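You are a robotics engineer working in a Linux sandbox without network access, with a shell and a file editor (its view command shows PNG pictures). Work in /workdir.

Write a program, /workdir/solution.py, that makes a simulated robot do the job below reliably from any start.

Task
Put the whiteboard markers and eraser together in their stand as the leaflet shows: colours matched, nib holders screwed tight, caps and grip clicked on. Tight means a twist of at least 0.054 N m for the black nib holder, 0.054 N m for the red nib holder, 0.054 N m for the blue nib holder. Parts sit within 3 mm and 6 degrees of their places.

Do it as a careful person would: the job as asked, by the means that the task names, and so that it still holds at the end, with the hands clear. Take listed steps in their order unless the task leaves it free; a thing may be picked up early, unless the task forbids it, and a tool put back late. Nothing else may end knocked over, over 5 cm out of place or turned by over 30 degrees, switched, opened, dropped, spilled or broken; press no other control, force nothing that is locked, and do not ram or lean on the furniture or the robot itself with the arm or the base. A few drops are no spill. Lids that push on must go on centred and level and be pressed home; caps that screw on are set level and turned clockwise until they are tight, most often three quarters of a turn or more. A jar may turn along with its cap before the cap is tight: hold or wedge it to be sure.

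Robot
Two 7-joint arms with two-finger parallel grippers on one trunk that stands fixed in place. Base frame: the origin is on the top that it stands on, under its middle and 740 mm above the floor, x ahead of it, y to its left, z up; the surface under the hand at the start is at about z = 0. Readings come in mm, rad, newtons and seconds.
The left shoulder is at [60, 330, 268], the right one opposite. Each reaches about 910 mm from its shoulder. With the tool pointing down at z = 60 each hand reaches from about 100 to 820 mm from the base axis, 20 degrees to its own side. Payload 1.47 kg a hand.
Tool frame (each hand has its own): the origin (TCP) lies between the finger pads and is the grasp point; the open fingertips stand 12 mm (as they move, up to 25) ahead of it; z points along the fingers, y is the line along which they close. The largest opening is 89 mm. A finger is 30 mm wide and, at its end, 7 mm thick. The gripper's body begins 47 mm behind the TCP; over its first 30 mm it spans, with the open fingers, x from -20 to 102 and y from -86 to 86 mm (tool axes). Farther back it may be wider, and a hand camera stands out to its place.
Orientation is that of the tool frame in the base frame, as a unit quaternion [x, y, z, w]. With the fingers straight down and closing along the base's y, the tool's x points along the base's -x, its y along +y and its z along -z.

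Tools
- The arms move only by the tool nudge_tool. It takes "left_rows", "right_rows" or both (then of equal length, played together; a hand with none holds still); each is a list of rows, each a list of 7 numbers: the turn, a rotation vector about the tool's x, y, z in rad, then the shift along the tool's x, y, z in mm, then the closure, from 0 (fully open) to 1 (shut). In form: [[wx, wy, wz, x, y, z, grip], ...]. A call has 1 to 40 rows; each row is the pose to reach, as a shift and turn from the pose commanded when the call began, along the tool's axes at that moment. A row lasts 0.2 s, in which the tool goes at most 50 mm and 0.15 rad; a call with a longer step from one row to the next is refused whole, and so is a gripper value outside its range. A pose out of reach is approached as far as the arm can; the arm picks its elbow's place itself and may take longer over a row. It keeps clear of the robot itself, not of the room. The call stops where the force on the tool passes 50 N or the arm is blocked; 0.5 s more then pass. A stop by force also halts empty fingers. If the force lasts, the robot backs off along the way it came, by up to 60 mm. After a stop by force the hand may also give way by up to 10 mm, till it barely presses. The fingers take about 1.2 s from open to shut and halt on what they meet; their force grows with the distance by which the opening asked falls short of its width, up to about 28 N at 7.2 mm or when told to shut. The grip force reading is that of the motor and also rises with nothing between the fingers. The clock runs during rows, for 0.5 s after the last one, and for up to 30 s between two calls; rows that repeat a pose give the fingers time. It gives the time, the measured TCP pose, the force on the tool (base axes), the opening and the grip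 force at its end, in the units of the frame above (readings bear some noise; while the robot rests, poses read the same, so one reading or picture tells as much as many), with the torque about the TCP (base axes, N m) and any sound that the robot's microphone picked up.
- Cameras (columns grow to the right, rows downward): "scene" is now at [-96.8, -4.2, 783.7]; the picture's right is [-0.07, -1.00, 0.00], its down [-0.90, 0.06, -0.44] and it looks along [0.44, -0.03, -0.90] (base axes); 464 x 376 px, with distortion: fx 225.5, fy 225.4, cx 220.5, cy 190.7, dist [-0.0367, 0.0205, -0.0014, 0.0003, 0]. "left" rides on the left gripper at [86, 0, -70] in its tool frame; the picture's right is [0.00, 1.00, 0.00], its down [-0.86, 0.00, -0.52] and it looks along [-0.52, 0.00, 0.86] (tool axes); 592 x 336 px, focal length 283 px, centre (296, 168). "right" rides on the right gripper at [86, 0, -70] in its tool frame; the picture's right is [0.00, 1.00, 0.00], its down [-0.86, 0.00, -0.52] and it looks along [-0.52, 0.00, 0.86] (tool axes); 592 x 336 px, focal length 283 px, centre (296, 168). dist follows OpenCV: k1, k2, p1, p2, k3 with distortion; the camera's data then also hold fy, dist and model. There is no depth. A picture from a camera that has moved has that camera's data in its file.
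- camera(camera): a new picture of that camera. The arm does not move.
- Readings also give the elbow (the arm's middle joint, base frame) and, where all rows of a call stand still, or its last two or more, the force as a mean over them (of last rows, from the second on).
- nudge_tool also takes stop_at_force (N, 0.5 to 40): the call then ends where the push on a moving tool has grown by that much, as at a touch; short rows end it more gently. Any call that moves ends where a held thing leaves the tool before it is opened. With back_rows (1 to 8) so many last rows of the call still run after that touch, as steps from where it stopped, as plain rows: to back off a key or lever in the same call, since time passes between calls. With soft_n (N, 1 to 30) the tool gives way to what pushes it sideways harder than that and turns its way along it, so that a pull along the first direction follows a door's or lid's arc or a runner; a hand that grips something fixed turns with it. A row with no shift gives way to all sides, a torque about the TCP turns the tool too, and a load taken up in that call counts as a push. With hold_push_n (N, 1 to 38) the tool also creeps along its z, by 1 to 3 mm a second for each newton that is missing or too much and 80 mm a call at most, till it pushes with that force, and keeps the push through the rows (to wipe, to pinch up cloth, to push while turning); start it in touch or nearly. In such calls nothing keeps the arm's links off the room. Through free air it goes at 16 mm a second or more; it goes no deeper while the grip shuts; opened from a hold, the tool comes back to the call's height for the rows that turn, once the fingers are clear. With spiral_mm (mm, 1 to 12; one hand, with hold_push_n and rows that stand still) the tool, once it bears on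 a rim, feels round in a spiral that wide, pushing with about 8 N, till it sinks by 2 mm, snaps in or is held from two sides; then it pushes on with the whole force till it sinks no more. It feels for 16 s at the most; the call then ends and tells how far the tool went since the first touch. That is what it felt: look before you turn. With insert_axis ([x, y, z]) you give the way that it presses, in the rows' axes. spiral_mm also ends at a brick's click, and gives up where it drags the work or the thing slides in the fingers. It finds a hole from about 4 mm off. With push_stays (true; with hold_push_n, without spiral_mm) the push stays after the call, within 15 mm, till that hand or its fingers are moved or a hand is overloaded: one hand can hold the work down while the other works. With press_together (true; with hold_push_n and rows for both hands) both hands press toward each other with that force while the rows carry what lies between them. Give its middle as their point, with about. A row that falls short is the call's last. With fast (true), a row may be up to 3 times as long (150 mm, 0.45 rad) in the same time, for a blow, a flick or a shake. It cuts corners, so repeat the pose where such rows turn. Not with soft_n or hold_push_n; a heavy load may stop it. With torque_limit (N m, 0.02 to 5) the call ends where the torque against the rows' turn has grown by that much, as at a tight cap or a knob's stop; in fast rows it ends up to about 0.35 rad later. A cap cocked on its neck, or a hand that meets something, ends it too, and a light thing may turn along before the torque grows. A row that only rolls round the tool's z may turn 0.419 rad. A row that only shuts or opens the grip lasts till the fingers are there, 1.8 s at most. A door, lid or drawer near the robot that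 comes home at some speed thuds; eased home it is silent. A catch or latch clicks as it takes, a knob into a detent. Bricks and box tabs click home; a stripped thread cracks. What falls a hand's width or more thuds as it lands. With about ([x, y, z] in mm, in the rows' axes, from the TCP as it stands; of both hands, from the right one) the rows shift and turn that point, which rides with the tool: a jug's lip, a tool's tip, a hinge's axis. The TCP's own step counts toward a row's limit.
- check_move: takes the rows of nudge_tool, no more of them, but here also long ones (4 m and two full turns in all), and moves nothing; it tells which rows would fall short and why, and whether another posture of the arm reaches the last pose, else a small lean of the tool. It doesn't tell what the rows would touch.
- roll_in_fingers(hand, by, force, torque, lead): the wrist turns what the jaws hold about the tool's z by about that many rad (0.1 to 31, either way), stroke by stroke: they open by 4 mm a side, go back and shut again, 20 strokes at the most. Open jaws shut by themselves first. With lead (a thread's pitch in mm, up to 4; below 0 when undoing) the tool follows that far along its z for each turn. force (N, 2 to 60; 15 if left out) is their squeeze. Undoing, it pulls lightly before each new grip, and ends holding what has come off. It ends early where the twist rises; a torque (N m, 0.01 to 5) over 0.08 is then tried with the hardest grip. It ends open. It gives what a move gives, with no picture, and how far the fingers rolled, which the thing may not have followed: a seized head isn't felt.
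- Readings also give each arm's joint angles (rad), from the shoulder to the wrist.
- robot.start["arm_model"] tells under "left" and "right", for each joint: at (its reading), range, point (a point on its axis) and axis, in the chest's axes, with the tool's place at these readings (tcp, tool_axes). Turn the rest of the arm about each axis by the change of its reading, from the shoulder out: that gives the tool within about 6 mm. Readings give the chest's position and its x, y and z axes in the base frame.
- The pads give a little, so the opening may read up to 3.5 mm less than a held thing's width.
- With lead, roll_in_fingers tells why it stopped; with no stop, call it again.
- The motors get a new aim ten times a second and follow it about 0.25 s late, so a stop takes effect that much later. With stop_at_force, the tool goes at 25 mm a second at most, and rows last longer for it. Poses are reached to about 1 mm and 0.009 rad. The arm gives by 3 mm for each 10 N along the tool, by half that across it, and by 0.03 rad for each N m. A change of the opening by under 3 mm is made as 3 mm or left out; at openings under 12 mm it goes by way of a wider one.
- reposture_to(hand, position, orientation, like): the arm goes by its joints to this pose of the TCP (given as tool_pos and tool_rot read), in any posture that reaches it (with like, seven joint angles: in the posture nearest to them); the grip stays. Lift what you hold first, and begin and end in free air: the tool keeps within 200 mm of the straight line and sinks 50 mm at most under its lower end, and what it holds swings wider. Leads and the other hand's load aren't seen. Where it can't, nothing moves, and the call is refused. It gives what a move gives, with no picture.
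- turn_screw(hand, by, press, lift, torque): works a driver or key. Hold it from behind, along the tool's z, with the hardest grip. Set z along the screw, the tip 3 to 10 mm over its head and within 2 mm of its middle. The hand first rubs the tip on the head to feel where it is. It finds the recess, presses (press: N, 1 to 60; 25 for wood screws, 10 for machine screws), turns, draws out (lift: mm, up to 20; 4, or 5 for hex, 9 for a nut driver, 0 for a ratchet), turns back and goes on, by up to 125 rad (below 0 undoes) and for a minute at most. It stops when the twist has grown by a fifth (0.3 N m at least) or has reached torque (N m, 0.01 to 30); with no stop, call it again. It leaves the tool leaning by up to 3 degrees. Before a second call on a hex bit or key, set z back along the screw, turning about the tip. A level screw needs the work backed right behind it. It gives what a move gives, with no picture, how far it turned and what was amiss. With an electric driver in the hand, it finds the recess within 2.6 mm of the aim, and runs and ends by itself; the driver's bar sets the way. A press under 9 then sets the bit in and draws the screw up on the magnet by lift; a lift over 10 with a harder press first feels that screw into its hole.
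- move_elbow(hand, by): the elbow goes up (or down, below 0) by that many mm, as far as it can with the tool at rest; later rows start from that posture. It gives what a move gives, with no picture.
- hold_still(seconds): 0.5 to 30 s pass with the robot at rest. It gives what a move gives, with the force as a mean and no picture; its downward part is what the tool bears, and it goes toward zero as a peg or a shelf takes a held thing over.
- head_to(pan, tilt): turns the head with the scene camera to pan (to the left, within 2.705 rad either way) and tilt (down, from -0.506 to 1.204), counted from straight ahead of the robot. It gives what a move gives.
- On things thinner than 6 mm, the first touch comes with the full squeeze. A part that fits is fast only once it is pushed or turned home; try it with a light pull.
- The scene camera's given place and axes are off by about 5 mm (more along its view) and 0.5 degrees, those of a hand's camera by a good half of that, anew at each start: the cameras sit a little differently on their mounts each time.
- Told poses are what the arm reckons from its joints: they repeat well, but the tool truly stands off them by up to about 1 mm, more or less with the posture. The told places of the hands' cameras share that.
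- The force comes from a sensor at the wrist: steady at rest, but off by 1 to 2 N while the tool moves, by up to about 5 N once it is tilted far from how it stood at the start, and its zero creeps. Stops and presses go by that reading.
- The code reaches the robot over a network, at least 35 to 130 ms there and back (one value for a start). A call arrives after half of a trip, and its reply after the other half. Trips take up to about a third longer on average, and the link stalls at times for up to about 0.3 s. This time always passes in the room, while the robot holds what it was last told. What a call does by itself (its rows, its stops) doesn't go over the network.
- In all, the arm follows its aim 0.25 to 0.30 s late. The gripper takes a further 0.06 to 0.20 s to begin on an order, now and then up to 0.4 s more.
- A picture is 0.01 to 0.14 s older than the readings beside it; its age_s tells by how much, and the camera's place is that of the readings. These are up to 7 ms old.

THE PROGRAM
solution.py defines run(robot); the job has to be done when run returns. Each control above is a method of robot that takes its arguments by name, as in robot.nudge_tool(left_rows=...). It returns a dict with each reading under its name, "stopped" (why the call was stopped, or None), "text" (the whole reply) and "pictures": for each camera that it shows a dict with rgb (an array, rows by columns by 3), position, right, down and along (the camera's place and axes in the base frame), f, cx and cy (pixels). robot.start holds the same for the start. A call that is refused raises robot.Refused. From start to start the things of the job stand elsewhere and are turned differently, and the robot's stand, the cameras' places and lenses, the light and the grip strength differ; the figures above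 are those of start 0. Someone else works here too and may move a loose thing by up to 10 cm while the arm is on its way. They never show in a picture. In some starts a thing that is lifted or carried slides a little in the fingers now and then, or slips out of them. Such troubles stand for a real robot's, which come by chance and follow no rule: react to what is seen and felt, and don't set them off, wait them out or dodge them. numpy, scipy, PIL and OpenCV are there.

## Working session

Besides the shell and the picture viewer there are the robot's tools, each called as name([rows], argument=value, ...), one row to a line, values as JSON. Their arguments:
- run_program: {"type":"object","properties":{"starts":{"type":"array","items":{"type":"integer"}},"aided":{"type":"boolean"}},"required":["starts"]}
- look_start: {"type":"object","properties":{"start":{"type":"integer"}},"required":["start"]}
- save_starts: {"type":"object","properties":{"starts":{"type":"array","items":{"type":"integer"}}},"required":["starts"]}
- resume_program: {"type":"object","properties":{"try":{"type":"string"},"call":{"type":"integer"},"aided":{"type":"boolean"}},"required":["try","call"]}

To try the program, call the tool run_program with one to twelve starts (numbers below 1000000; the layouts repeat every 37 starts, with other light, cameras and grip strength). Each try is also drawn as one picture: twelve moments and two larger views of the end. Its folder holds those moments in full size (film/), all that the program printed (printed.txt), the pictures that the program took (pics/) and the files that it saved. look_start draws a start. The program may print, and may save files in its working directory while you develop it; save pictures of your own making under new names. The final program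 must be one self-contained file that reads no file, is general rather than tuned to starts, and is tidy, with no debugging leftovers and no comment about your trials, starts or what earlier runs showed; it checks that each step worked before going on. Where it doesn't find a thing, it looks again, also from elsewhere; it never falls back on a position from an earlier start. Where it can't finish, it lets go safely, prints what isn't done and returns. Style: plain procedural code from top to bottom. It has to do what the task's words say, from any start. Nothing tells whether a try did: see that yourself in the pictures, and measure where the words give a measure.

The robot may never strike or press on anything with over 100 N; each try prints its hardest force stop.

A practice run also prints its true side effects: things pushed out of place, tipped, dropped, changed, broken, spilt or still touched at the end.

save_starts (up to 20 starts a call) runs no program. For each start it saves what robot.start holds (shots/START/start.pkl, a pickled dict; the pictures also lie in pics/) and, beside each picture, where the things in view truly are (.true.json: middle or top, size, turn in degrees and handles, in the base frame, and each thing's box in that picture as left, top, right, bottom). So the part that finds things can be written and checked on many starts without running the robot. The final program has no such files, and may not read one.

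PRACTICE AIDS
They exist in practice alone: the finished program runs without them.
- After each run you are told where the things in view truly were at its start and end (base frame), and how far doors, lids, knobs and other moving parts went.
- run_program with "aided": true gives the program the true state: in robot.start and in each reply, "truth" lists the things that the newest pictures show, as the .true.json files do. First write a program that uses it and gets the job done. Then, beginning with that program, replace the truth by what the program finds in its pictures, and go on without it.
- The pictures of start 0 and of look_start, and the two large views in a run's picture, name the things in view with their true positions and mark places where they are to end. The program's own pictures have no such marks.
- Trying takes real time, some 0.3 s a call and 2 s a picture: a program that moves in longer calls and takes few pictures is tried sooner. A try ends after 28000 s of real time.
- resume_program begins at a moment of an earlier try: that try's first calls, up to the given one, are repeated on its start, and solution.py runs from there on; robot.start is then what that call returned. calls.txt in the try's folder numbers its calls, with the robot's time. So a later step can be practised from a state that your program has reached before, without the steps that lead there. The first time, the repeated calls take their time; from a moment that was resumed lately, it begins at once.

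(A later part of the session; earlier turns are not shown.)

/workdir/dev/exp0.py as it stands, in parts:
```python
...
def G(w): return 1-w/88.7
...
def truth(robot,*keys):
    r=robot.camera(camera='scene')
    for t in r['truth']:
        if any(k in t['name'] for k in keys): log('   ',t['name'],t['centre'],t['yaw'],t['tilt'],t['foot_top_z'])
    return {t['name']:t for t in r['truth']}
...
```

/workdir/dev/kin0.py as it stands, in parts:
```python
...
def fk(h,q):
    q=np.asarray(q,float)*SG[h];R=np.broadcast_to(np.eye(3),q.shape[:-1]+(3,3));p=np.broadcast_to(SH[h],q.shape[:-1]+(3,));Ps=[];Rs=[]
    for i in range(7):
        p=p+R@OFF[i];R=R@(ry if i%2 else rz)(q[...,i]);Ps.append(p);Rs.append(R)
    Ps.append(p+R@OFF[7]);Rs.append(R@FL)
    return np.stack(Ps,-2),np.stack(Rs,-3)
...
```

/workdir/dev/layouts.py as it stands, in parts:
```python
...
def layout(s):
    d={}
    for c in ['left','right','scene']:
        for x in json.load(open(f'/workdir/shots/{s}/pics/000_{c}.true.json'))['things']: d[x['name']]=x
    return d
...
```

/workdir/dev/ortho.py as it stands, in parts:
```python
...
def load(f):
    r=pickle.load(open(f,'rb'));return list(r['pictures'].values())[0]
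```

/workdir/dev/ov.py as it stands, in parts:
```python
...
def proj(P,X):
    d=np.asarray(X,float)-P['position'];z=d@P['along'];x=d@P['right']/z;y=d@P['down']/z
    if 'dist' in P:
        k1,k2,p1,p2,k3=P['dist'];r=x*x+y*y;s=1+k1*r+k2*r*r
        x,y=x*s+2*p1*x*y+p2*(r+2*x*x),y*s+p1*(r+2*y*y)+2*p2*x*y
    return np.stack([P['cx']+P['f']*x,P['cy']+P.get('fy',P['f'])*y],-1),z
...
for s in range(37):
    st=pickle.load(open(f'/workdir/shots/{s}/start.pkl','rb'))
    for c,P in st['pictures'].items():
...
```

run_program(starts=[2])

```text
start 2: the program ran to its end; ended at 41 s after 31 calls; force stops 0; side effects: none; picture: runs/015_start2/film.png
truly, at the start (base frame, mm): marker stand middle [262.0, 80.0, 18.0], turned -87.0 degrees; black marker barrel middle [245.0, 366.0, 48.0], turned -106.0 degrees; black ink cartridge middle [283.0, 297.0, 49.0], turned -106.0 degrees; red marker barrel middle [229.0, 313.0, 48.0], turned -106.0 degrees; red ink cartridge middle [314.0, 402.0, 49.0], turned -106.0 degrees; blue marker barrel middle [261.0, 418.0, 48.0], turned -106.0 degrees; blue ink cartridge middle [299.0, 350.0, 49.0], turned -106.0 degrees; felt pad middle [411.0, 86.0, 9.0], turned -159.0 degrees; black nib holder middle [204.0, -290.0, 9.0], turned -76.0 degrees; black marker cap middle [195.0, -205.0, 11.0], turned -133.0 degrees; red nib holder middle [261.0, -195.0, 9.0], turned 86.0 degrees; red marker cap middle [273.0, -307.0, 11.0], turned -6.0 degrees; blue nib holder middle [343.0, -353.0, 9.0], turned -92.0 degrees; eraser grip middle [413.0, -55.0, 10.0], turned 1.0 degrees; leaflet middle [604.0, -14.0, 133.0], turned -86.0 degrees; refill rack middle [272.0, 358.0, 15.0], turned -106.0 degrees
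truly, at the end (base frame, mm): marker stand middle [262.0, 80.0, 18.0], turned -87.0 degrees; black marker barrel middle [245.0, 366.0, 48.0], turned -106.0 degrees; black ink cartridge middle [283.0, 297.0, 49.0], turned -106.0 degrees; red marker barrel middle [229.0, 313.0, 48.0], turned -106.0 degrees; red ink cartridge middle [314.0, 402.0, 49.0], turned -106.0 degrees; blue marker barrel middle [261.0, 418.0, 48.0], turned -106.0 degrees; blue ink cartridge middle [299.0, 350.0, 49.0], turned -106.0 degrees; felt pad middle [411.0, 86.0, 9.0], turned -159.0 degrees; black nib holder middle [204.0, -290.0, 9.0], turned -76.0 degrees; black marker cap middle [195.0, -205.0, 11.0], turned -133.0 degrees; red nib holder middle [261.0, -195.0, 9.0], turned 86.0 degrees; red marker cap middle [273.0, -307.0, 11.0], turned -6.0 degrees; blue nib holder middle [343.0, -353.0, 9.0], turned -92.0 degrees; blue marker cap middle [91.0, 9.0, 11.0], turned 20.0 degrees
refused it found no way there; nothing moved
```

```bash
cd /workdir; tail -12 runs/015_start2/log.txt | cut -c1-250; cat > dev/ov2.py <<'EOF'
import numpy as np,cv2,pickle,sys
exec(open('/workdir/dev/kin0.py').read())
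exec(open('/workdir/dev/ov.py').read().split('# carve')[0].split("read())\n")[1])
L=np.array([
[0,0,0,-225,52],[0,0,0,-180,49],[0,0,0,-135,49],[0,0,-8,-90,48],[0,0,-18,-45,45],[0,0,-10,0,48],
[1,0,70,0,50],[1,0,66,45,48],[1,0,50,90,48],[1,0,22,135,47],[1,0,0,180,46],
[2,0,0,-70,46],[2,22,12,-38,45],[2,52,15,0,46],
[3,0,-48,0,46],[3,-35,-48,30,42],[3,-70,-40,62,42],[3,-77,-18,105,43],[3,-77,0,150,43],
[4,0,0,-150,42],[4,0,15,-110,40],[4,0,38,-70,32],[4,0,45,-35,32],[4,0,40,0,38],
[5,0,-10,0,40],[5,-40,-5,0,40],[5,-76,0,5,42],[5,-76,0,45,42],[5,-76,0,80,42]],float)
M=np.array([[0,0,25,46],[0,0,70,36],[55,0,110,24],[-50,0,110,24]]+[[20-180*t,0,120+660*t,20] for t in np.linspace(0,1,18)])
def draw(f,s=1.5):
    r=pickle.load(open(f,'rb'));P=list(r['pictures'].values())[0];im=cv2.resize(P['rgb'][:,:,::-1],None,fx=s,fy=s,interpolation=cv2.INTER_CUBIC)
    S=[(m[:3],m[3],(0,255,255)) for m in M]
    for h in(('right','left') if 'dist' in P else ('right',)):
        Ps,Rs=fk(h,r[h+'_joint angles'])
        for k,x,y,z,rad in L: k=int(k);S.append((Ps[k]+Rs[k]@[x,y*(1 if h=='right' else -1),z],rad,[(0,0,255),(0,200,0),(255,0,0)][k%3]))
    for c,rad,col in S:
        a=c-P['position'];d=np.linalg.norm(a);a/=d;u=np.cross(a,[.1,.2,1]);u/=np.linalg.norm(u);v=np.cross(a,u);t=np.linspace(0,6.28,30)[:,None]
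        uv,z=proj(P,c+rad*(u*np.cos(t)+v*np.sin(t)))
        if z.min()>60 and abs(uv).max()<900: cv2.polylines(im,[(uv*s).astype(np.int32)],True,col,1,cv2.LINE_AA)
    return im if 'dist' in P else im[::-1,::-1]
ims=[draw(f) for f in sys.argv[1:]];h=max(i.shape[0] for i in ims);w=max(i.shape[1] for i in ims);S=np.zeros((h*((len(ims)+1)//2),2*w,3),np.uint8)
for k,i in enumerate(ims): S[k//2*h:k//2*h+i.shape[0],k%2*w:k%2*w+i.shape[1]]=i
cv2.imwrite('/workdir/view/a.png',S)
EOF
R=runs/015_start2; python3 dev/ov2.py $R/arm0.pkl $R/arm1.pkl $R/arm2.pkl $R/arm3.pkl $R/mast0.pkl $R/mast1.pkl
```

```text
right_elbow: [57.1, -377.9, 562.1]
chest position: [0.1, -0.0, 268.2]
chest axes: [[1.0, 0.0, 0.0], [0.0, 1.0, 0.0], [0.0, 0.0, 1.0]]
head pan, tilt: [0.061, 1.147]
[0, -0.2, 0, 1.5, 0, 1.5, 0] [0.026, -0.202, -0.017, 1.503, -0.01, 1.496, 0.007] 12.2
[1.57, -0.9, 0, 1.2, 0, 1.0, 0] [0.663, -0.768, -0.356, 1.124, 1.22, 1.386, -0.461] 14.5
[-1.57, 0, 0, 1.0, 0, 1.0, 0] [-1.421, 0.005, -0.152, 0.991, 0.005, 1.007, -0.002] 18.4
[0, -0.2, 1.0, 1.4, 1.2, 1.5, 0] [0.056, -0.182, 0.97, 1.398, 1.173, 1.484, 0.005] 23.2
dict_keys(['stopped', 'text', 'time', 'left_tool_pos', 'left_tool_rot', 'left_wrist_force', 'left_moment', 'left_grip_width', 'left_gripper_force', 'left_joint angles', 'left_elbow', 'right_tool_pos', 'right_tool_rot', 'right_wrist_force', 'right_mom
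dict_keys(['stopped', 'text', 'time', 'left_tool_pos', 'left_tool_rot', 'left_wrist_force', 'left_moment', 'left_grip_width', 'left_gripper_force', 'left_joint angles', 'left_elbow', 'right_tool_pos', 'right_tool_rot', 'right_wrist_force', 'right_mom
dict_keys(['stopped', 'text', 'time', 'left_tool_pos', 'left_tool_rot', 'left_wrist_force', 'left_moment', 'left_grip_width', 'left_gripper_force', 'left_joint angles', 'left_elbow', 'right_tool_pos', 'right_tool_rot', 'right_wrist_force', 'right_mom
dict_keys(['stopped', 'text', 'time', 'left_tool_pos', 'left_tool_rot', 'left_wrist_force', 'left_moment', 'left_grip_width', 'left_gripper_force', 'left_joint angles', 'left_elbow', 'right_tool_pos', 'right_tool_rot', 'right_wrist_force', 'right_mom
```

View /workdir/view/a.png

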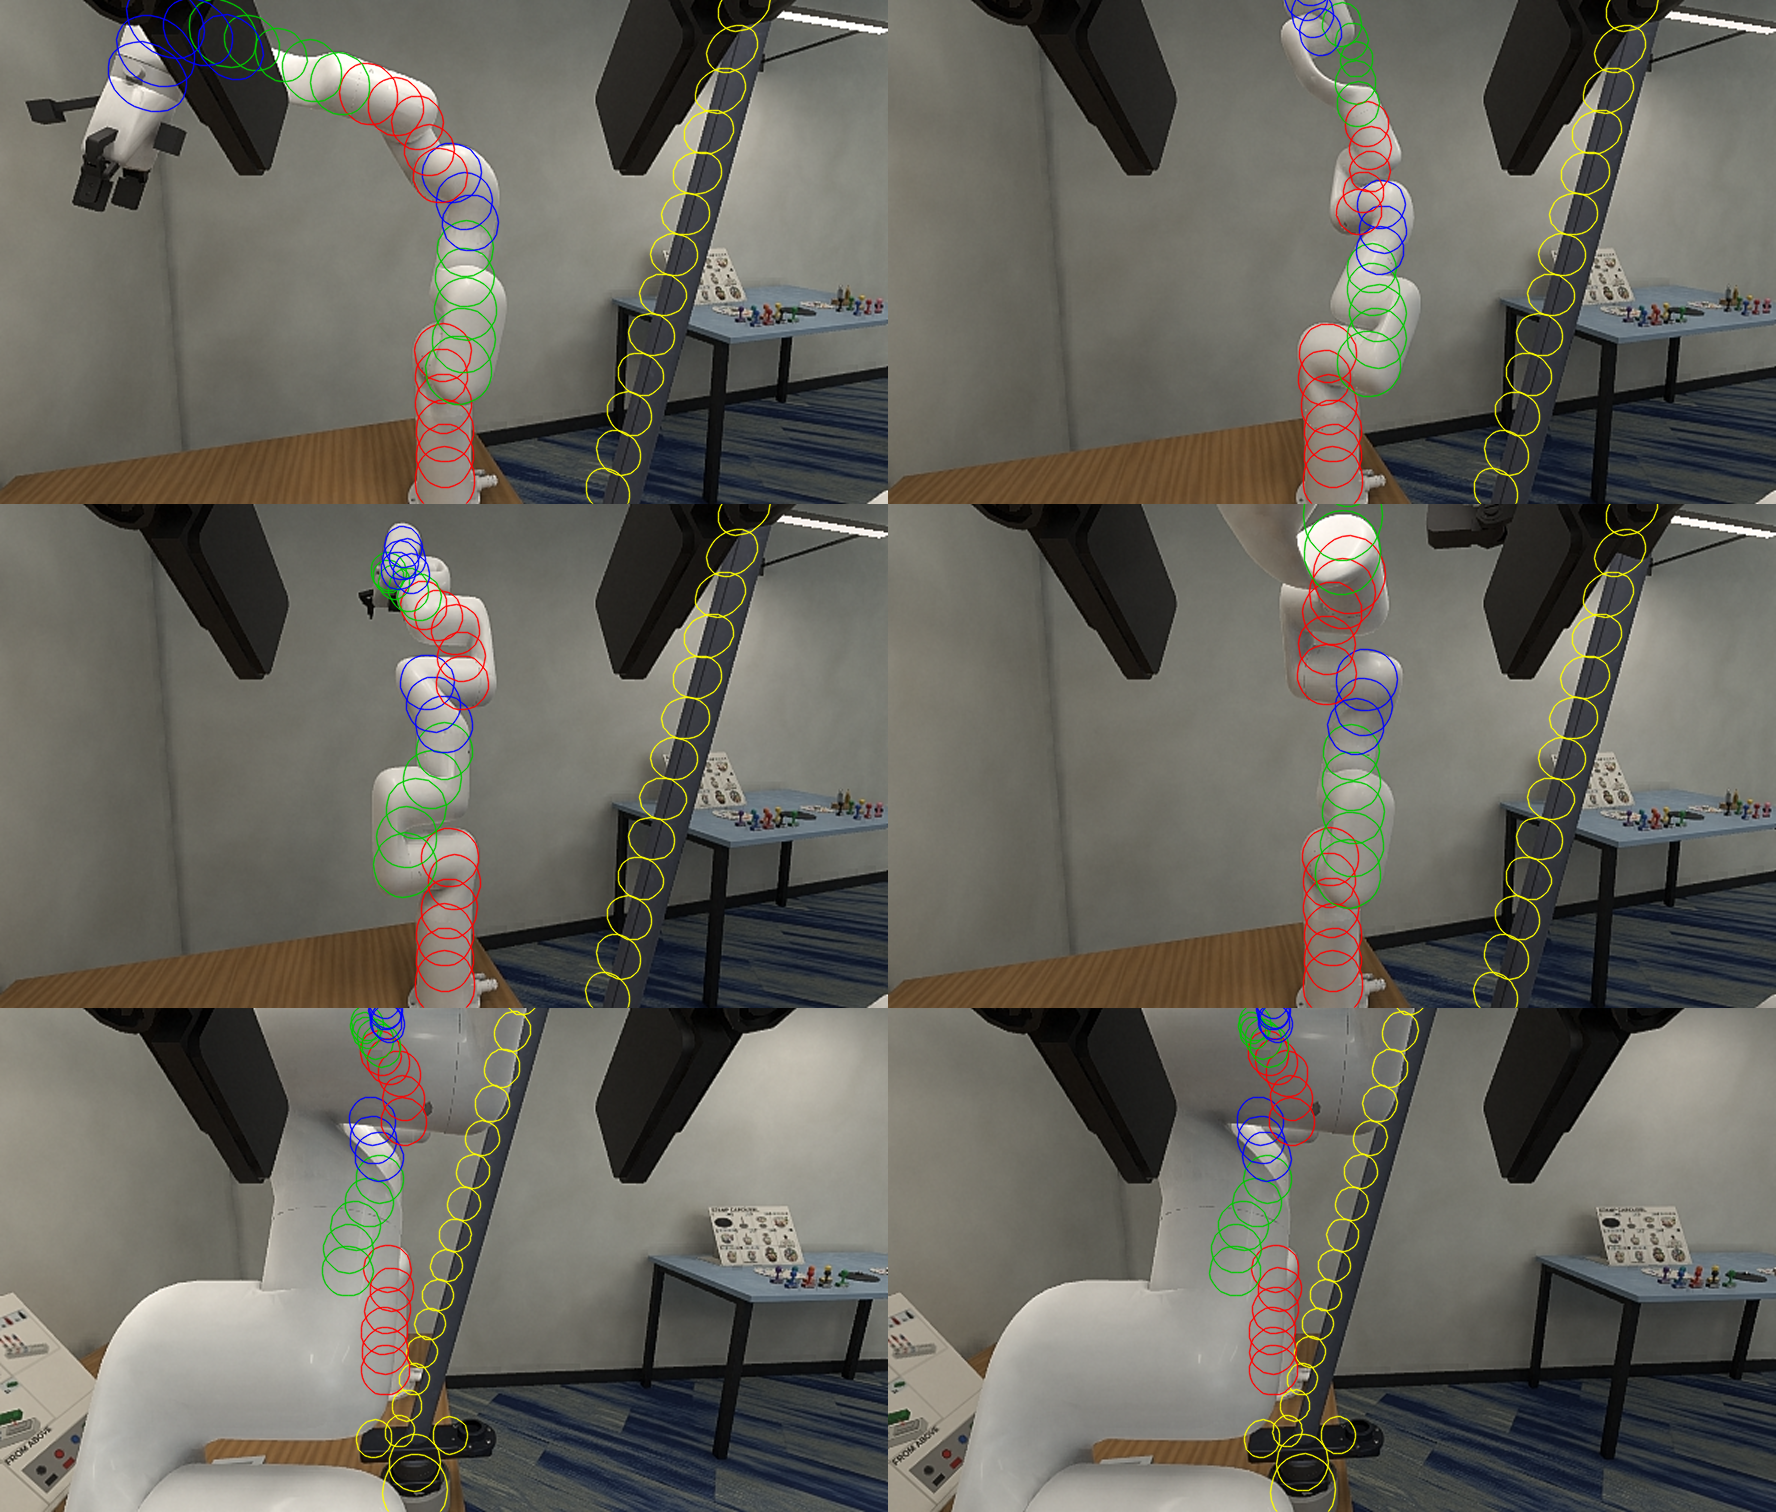

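```bash
cd /workdir
cat > dev/tab.py <<'EOF'
import numpy as np,cv2,pickle,sys
sys.path.insert(0,'/workdir/dev');from layouts import layout
exec(open('/workdir/dev/kin0.py').read())
exec(open('/workdir/dev/ov.py').read().split('# carve')[0].split("read())\n")[1])
ims=[]
xs=np.arange(1100,-600,-6.);ys=np.arange(1000,-1000,-6.);X,Y=np.meshgrid(xs,ys,indexing='ij');G=np.stack([X,Y,0*X],-1)
for s in range(37):
    st=pickle.load(open(f'/workdir/shots/{s}/start.pkl','rb'));P=st['pictures']['scene']
    uv,z=proj(P,G);uv[z<50]=-9;im=cv2.remap(P['rgb'],uv[...,0].astype('f')-.5,uv[...,1].astype('f')-.5,1)
    hsv=cv2.cvtColor(cv2.GaussianBlur(im,(3,3),0),cv2.COLOR_RGB2HSV);m=((hsv[...,0]>8)&(hsv[...,0]<22)&(hsv[...,1]>95)&(hsv[...,2]>45)).astype(np.uint8)
    m=cv2.morphologyEx(m,cv2.MORPH_OPEN,np.ones((3,3)));n,l,stt,_=cv2.connectedComponentsWithStats(m);k=1+stt[1:,4].argmax()
    r=cv2.minAreaRect(G[l==k][:,:2].astype('f'));d=layout(s)
    w=[]
    for c in('scene','left','right'):
        a=st['pictures'][c]['rgb'];h=cv2.cvtColor(a,cv2.COLOR_RGB2HSV);mm=(h[...,0]>8)&(h[...,0]<22)&(h[...,1]>95)&(h[...,2]>45);md=np.median(a[mm],0);w.append([int(md[1]),round(md[0]/md[1],2),round(md[2]/md[1],2)])
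    print(s,np.round(r[0]),np.round(r[1]),round(r[2]),str(w).replace('np.float64',''),d['marker stand']['foot_top_z'][0],d['marker stand']['yaw'])
    im=im[:,:,::-1].copy();cv2.putText(im,str(s),(3,16),0,.6,(0,255,255),2)
    if s in(0,1,2,5,8,12,13,19,23,25,26,29,30,34,36): ims.append(im)
cv2.imwrite('/workdir/view/a.png',np.vstack([np.hstack(ims[i:i+5]) for i in(0,5,10)]))
EOF
python3 dev/tab.py
```

```text
0 [389. 109.] [1362.  894.] 90 [[83, (1.3), (0.64)], [90, (1.31), (0.67)], [89, (1.26), (0.64)]] 0.0 -89.0
1 [113. -86.] [1116.  810.] 90 [[82, (1.24), (0.68)], [110, (1.25), (0.71)], [109, (1.23), (0.71)]] 0.0 97.0
2 [380.  43.] [1338.  888.] 90 [[80, (1.32), (0.65)], [84, (1.35), (0.63)], [79, (1.32), (0.63)]] 0.0 -87.0
3 [383. 112.] [1368.  894.] 90 [[89, (1.3), (0.63)], [111, (1.3), (0.63)], [91, (1.27), (0.64)]] 0.0 -17.0
4 [380.  64.] [1332.  876.] 90 [[90, (1.24), (0.67)], [88, (1.26), (0.67)], [81, (1.26), (0.65)]] 0.0 -91.0
5 [377.  52.] [ 889. 1357.] 0 [[82, (1.3), (0.63)], [92, (1.28), (0.64)], [76, (1.29), (0.63)]] 0.0 64.0
6 [322.  61.] [ 877. 1335.] 0 [[97, (1.25), (0.67)], [94, (1.32), (0.65)], [82, (1.29), (0.66)]] 0.0 -175.0
7 [371.  46.] [ 882. 1356.] 0 [[88, (1.3), (0.66)], [130, (1.22), (0.68)], [96, (1.3), (0.66)]] 0.0 -171.0
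8 [335. 106.] [ 894. 1344.] 0 [[84, (1.3), (0.68)], [79, (1.3), (0.65)], [87, (1.28), (0.66)]] 0.0 -172.0
9 [377.  58.] [1356.  894.] 90 [[70, (1.34), (0.66)], [82, (1.33), (0.66)], [71, (1.31), (0.65)]] 0.0 -94.0
10 [368. -50.] [1344.  876.] 90 [[77, (1.21), (0.69)], [73, (1.33), (0.7)], [79, (1.3), (0.68)]] 0.0 -96.0
11 [393.  64.] [1372.  913.] 89 [[72, (1.39), (0.62)], [93, (1.34), (0.66)], [75, (1.4), (0.6)]] 0.0 81.0
12 [380. 115.] [1074.  888.] 90 [[86, (1.22), (0.66)], [120, (1.24), (0.66)], [97, (1.28), (0.66)]] 0.0 -89.0
13 [ 377. -254.] [1368.  906.] 90 [[92, (1.29), (0.65)], [80, (1.31), (0.64)], [83, (1.24), (0.67)]] 0.0 101.0
14 [376.  59.] [1346.  884.] 89 [[80, (1.24), (0.62)], [88, (1.28), (0.65)], [82, (1.3), (0.63)]] 0.0 -90.0
15 [374.  97.] [1338.  888.] 90 [[75, (1.28), (0.63)], [99, (1.25), (0.66)], [85, (1.29), (0.61)]] 0.0 -88.0
16 [374. -44.] [ 888. 1356.] 0 [[93, (1.34), (0.59)], [99, (1.44), (0.6)], [87, (1.4), (0.6)]] 0.0 133.0
17 [386.  10.] [1356.  888.] 90 [[89, (1.25), (0.65)], [105, (1.27), (0.66)], [102, (1.24), (0.66)]] 0.0 80.0
18 [374. 115.] [ 882. 1339.] 0 [[78, (1.24), (0.63)], [100, (1.29), (0.63)], [96, (1.29), (0.64)]] 0.0 -82.0
19 [ 380. -134.] [ 888. 1344.] 0 [[89, (1.28), (0.66)], [96, (1.32), (0.65)], [85, (1.29), (0.65)]] 0.0 -89.0
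20 [365. 112.] [1356.  894.] 90 [[75, (1.37), (0.61)], [78, (1.38), (0.59)], [75, (1.36), (0.6)]] 0.0 -94.0
21 [385.  62.] [ 910. 1370.] 1 [[68, (1.31), (0.63)], [93, (1.33), (0.63)], [83, (1.29), (0.66)]] 0.0 13.0
22 [332. 112.] [1356.  888.] 90 [[90, (1.29), (0.67)], [101, (1.32), (0.66)], [98, (1.38), (0.62)]] 0.0 -87.0
23 [ 374. -146.] [1332.  876.] 90 [[76, (1.29), (0.64)], [78, (1.24), (0.65)], [88, (1.3), (0.65)]] 0.0 -96.0
24 [ 386. -158.] [ 894. 1357.] 0 [[77, (1.29), (0.65)], [80, (1.26), (0.65)], [77, (1.26), (0.64)]] 0.0 -91.0
25 [395. 256.] [1368.  918.] 90 [[79, (1.38), (0.61)], [101, (1.38), (0.61)], [77, (1.35), (0.6)]] 0.0 -90.0
26 [ 386. -245.] [ 888. 1338.] 0 [[77, (1.34), (0.64)], [82, (1.37), (0.65)], [69, (1.39), (0.62)]] 0.0 -94.0
27 [371.  46.] [1356.  894.] 90 [[73, (1.29), (0.67)], [82, (1.28), (0.67)], [75, (1.41), (0.64)]] 0.0 -90.0
28 [380.  40.] [ 900. 1356.] 0 [[68, (1.29), (0.66)], [78, (1.33), (0.65)], [79, (1.33), (0.65)]] 0.0 91.0
29 [461. -44.] [1278.  888.] 0 [[100, (1.33), (0.63)], [117, (1.35), (0.63)], [112, (1.34), (0.67)]] 0.0 168.0
30 [290.  97.] [1350.  900.] 90 [[91, (1.33), (0.64)], [112, (1.3), (0.64)], [85, (1.33), (0.62)]] 0.0 24.0
31 [380. -32.] [1356.  888.] 90 [[89, (1.31), (0.66)], [98, (1.37), (0.64)], [98, (1.32), (0.64)]] 0.0 2.0
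32 [371. -38.] [1356.  894.] 90 [[73, (1.4), (0.62)], [83, (1.31), (0.64)], [70, (1.36), (0.63)]] 0.0 -90.0
33 [366. 163.] [1686.  979.] 89 [[81, (1.47), (0.59)], [97, (1.35), (0.63)], [99, (1.41), (0.61)]] 0.0 -178.0
34 [ 383. -143.] [1362.  906.] 90 [[79, (1.38), (0.62)], [78, (1.36), (0.6)], [92, (1.32), (0.66)]] 0.0 106.0
35 [383.  55.] [ 894. 1362.] 0 [[90, (1.3), (0.67)], [92, (1.34), (0.66)], [93, (1.29), (0.68)]] 0.0 -93.0
36 [331.  95.] [ 895. 1335.] 1 [[83, (1.39), (0.61)], [82, (1.34), (0.61)], [92, (1.34), (0.61)]] 0.0 -90.0
```

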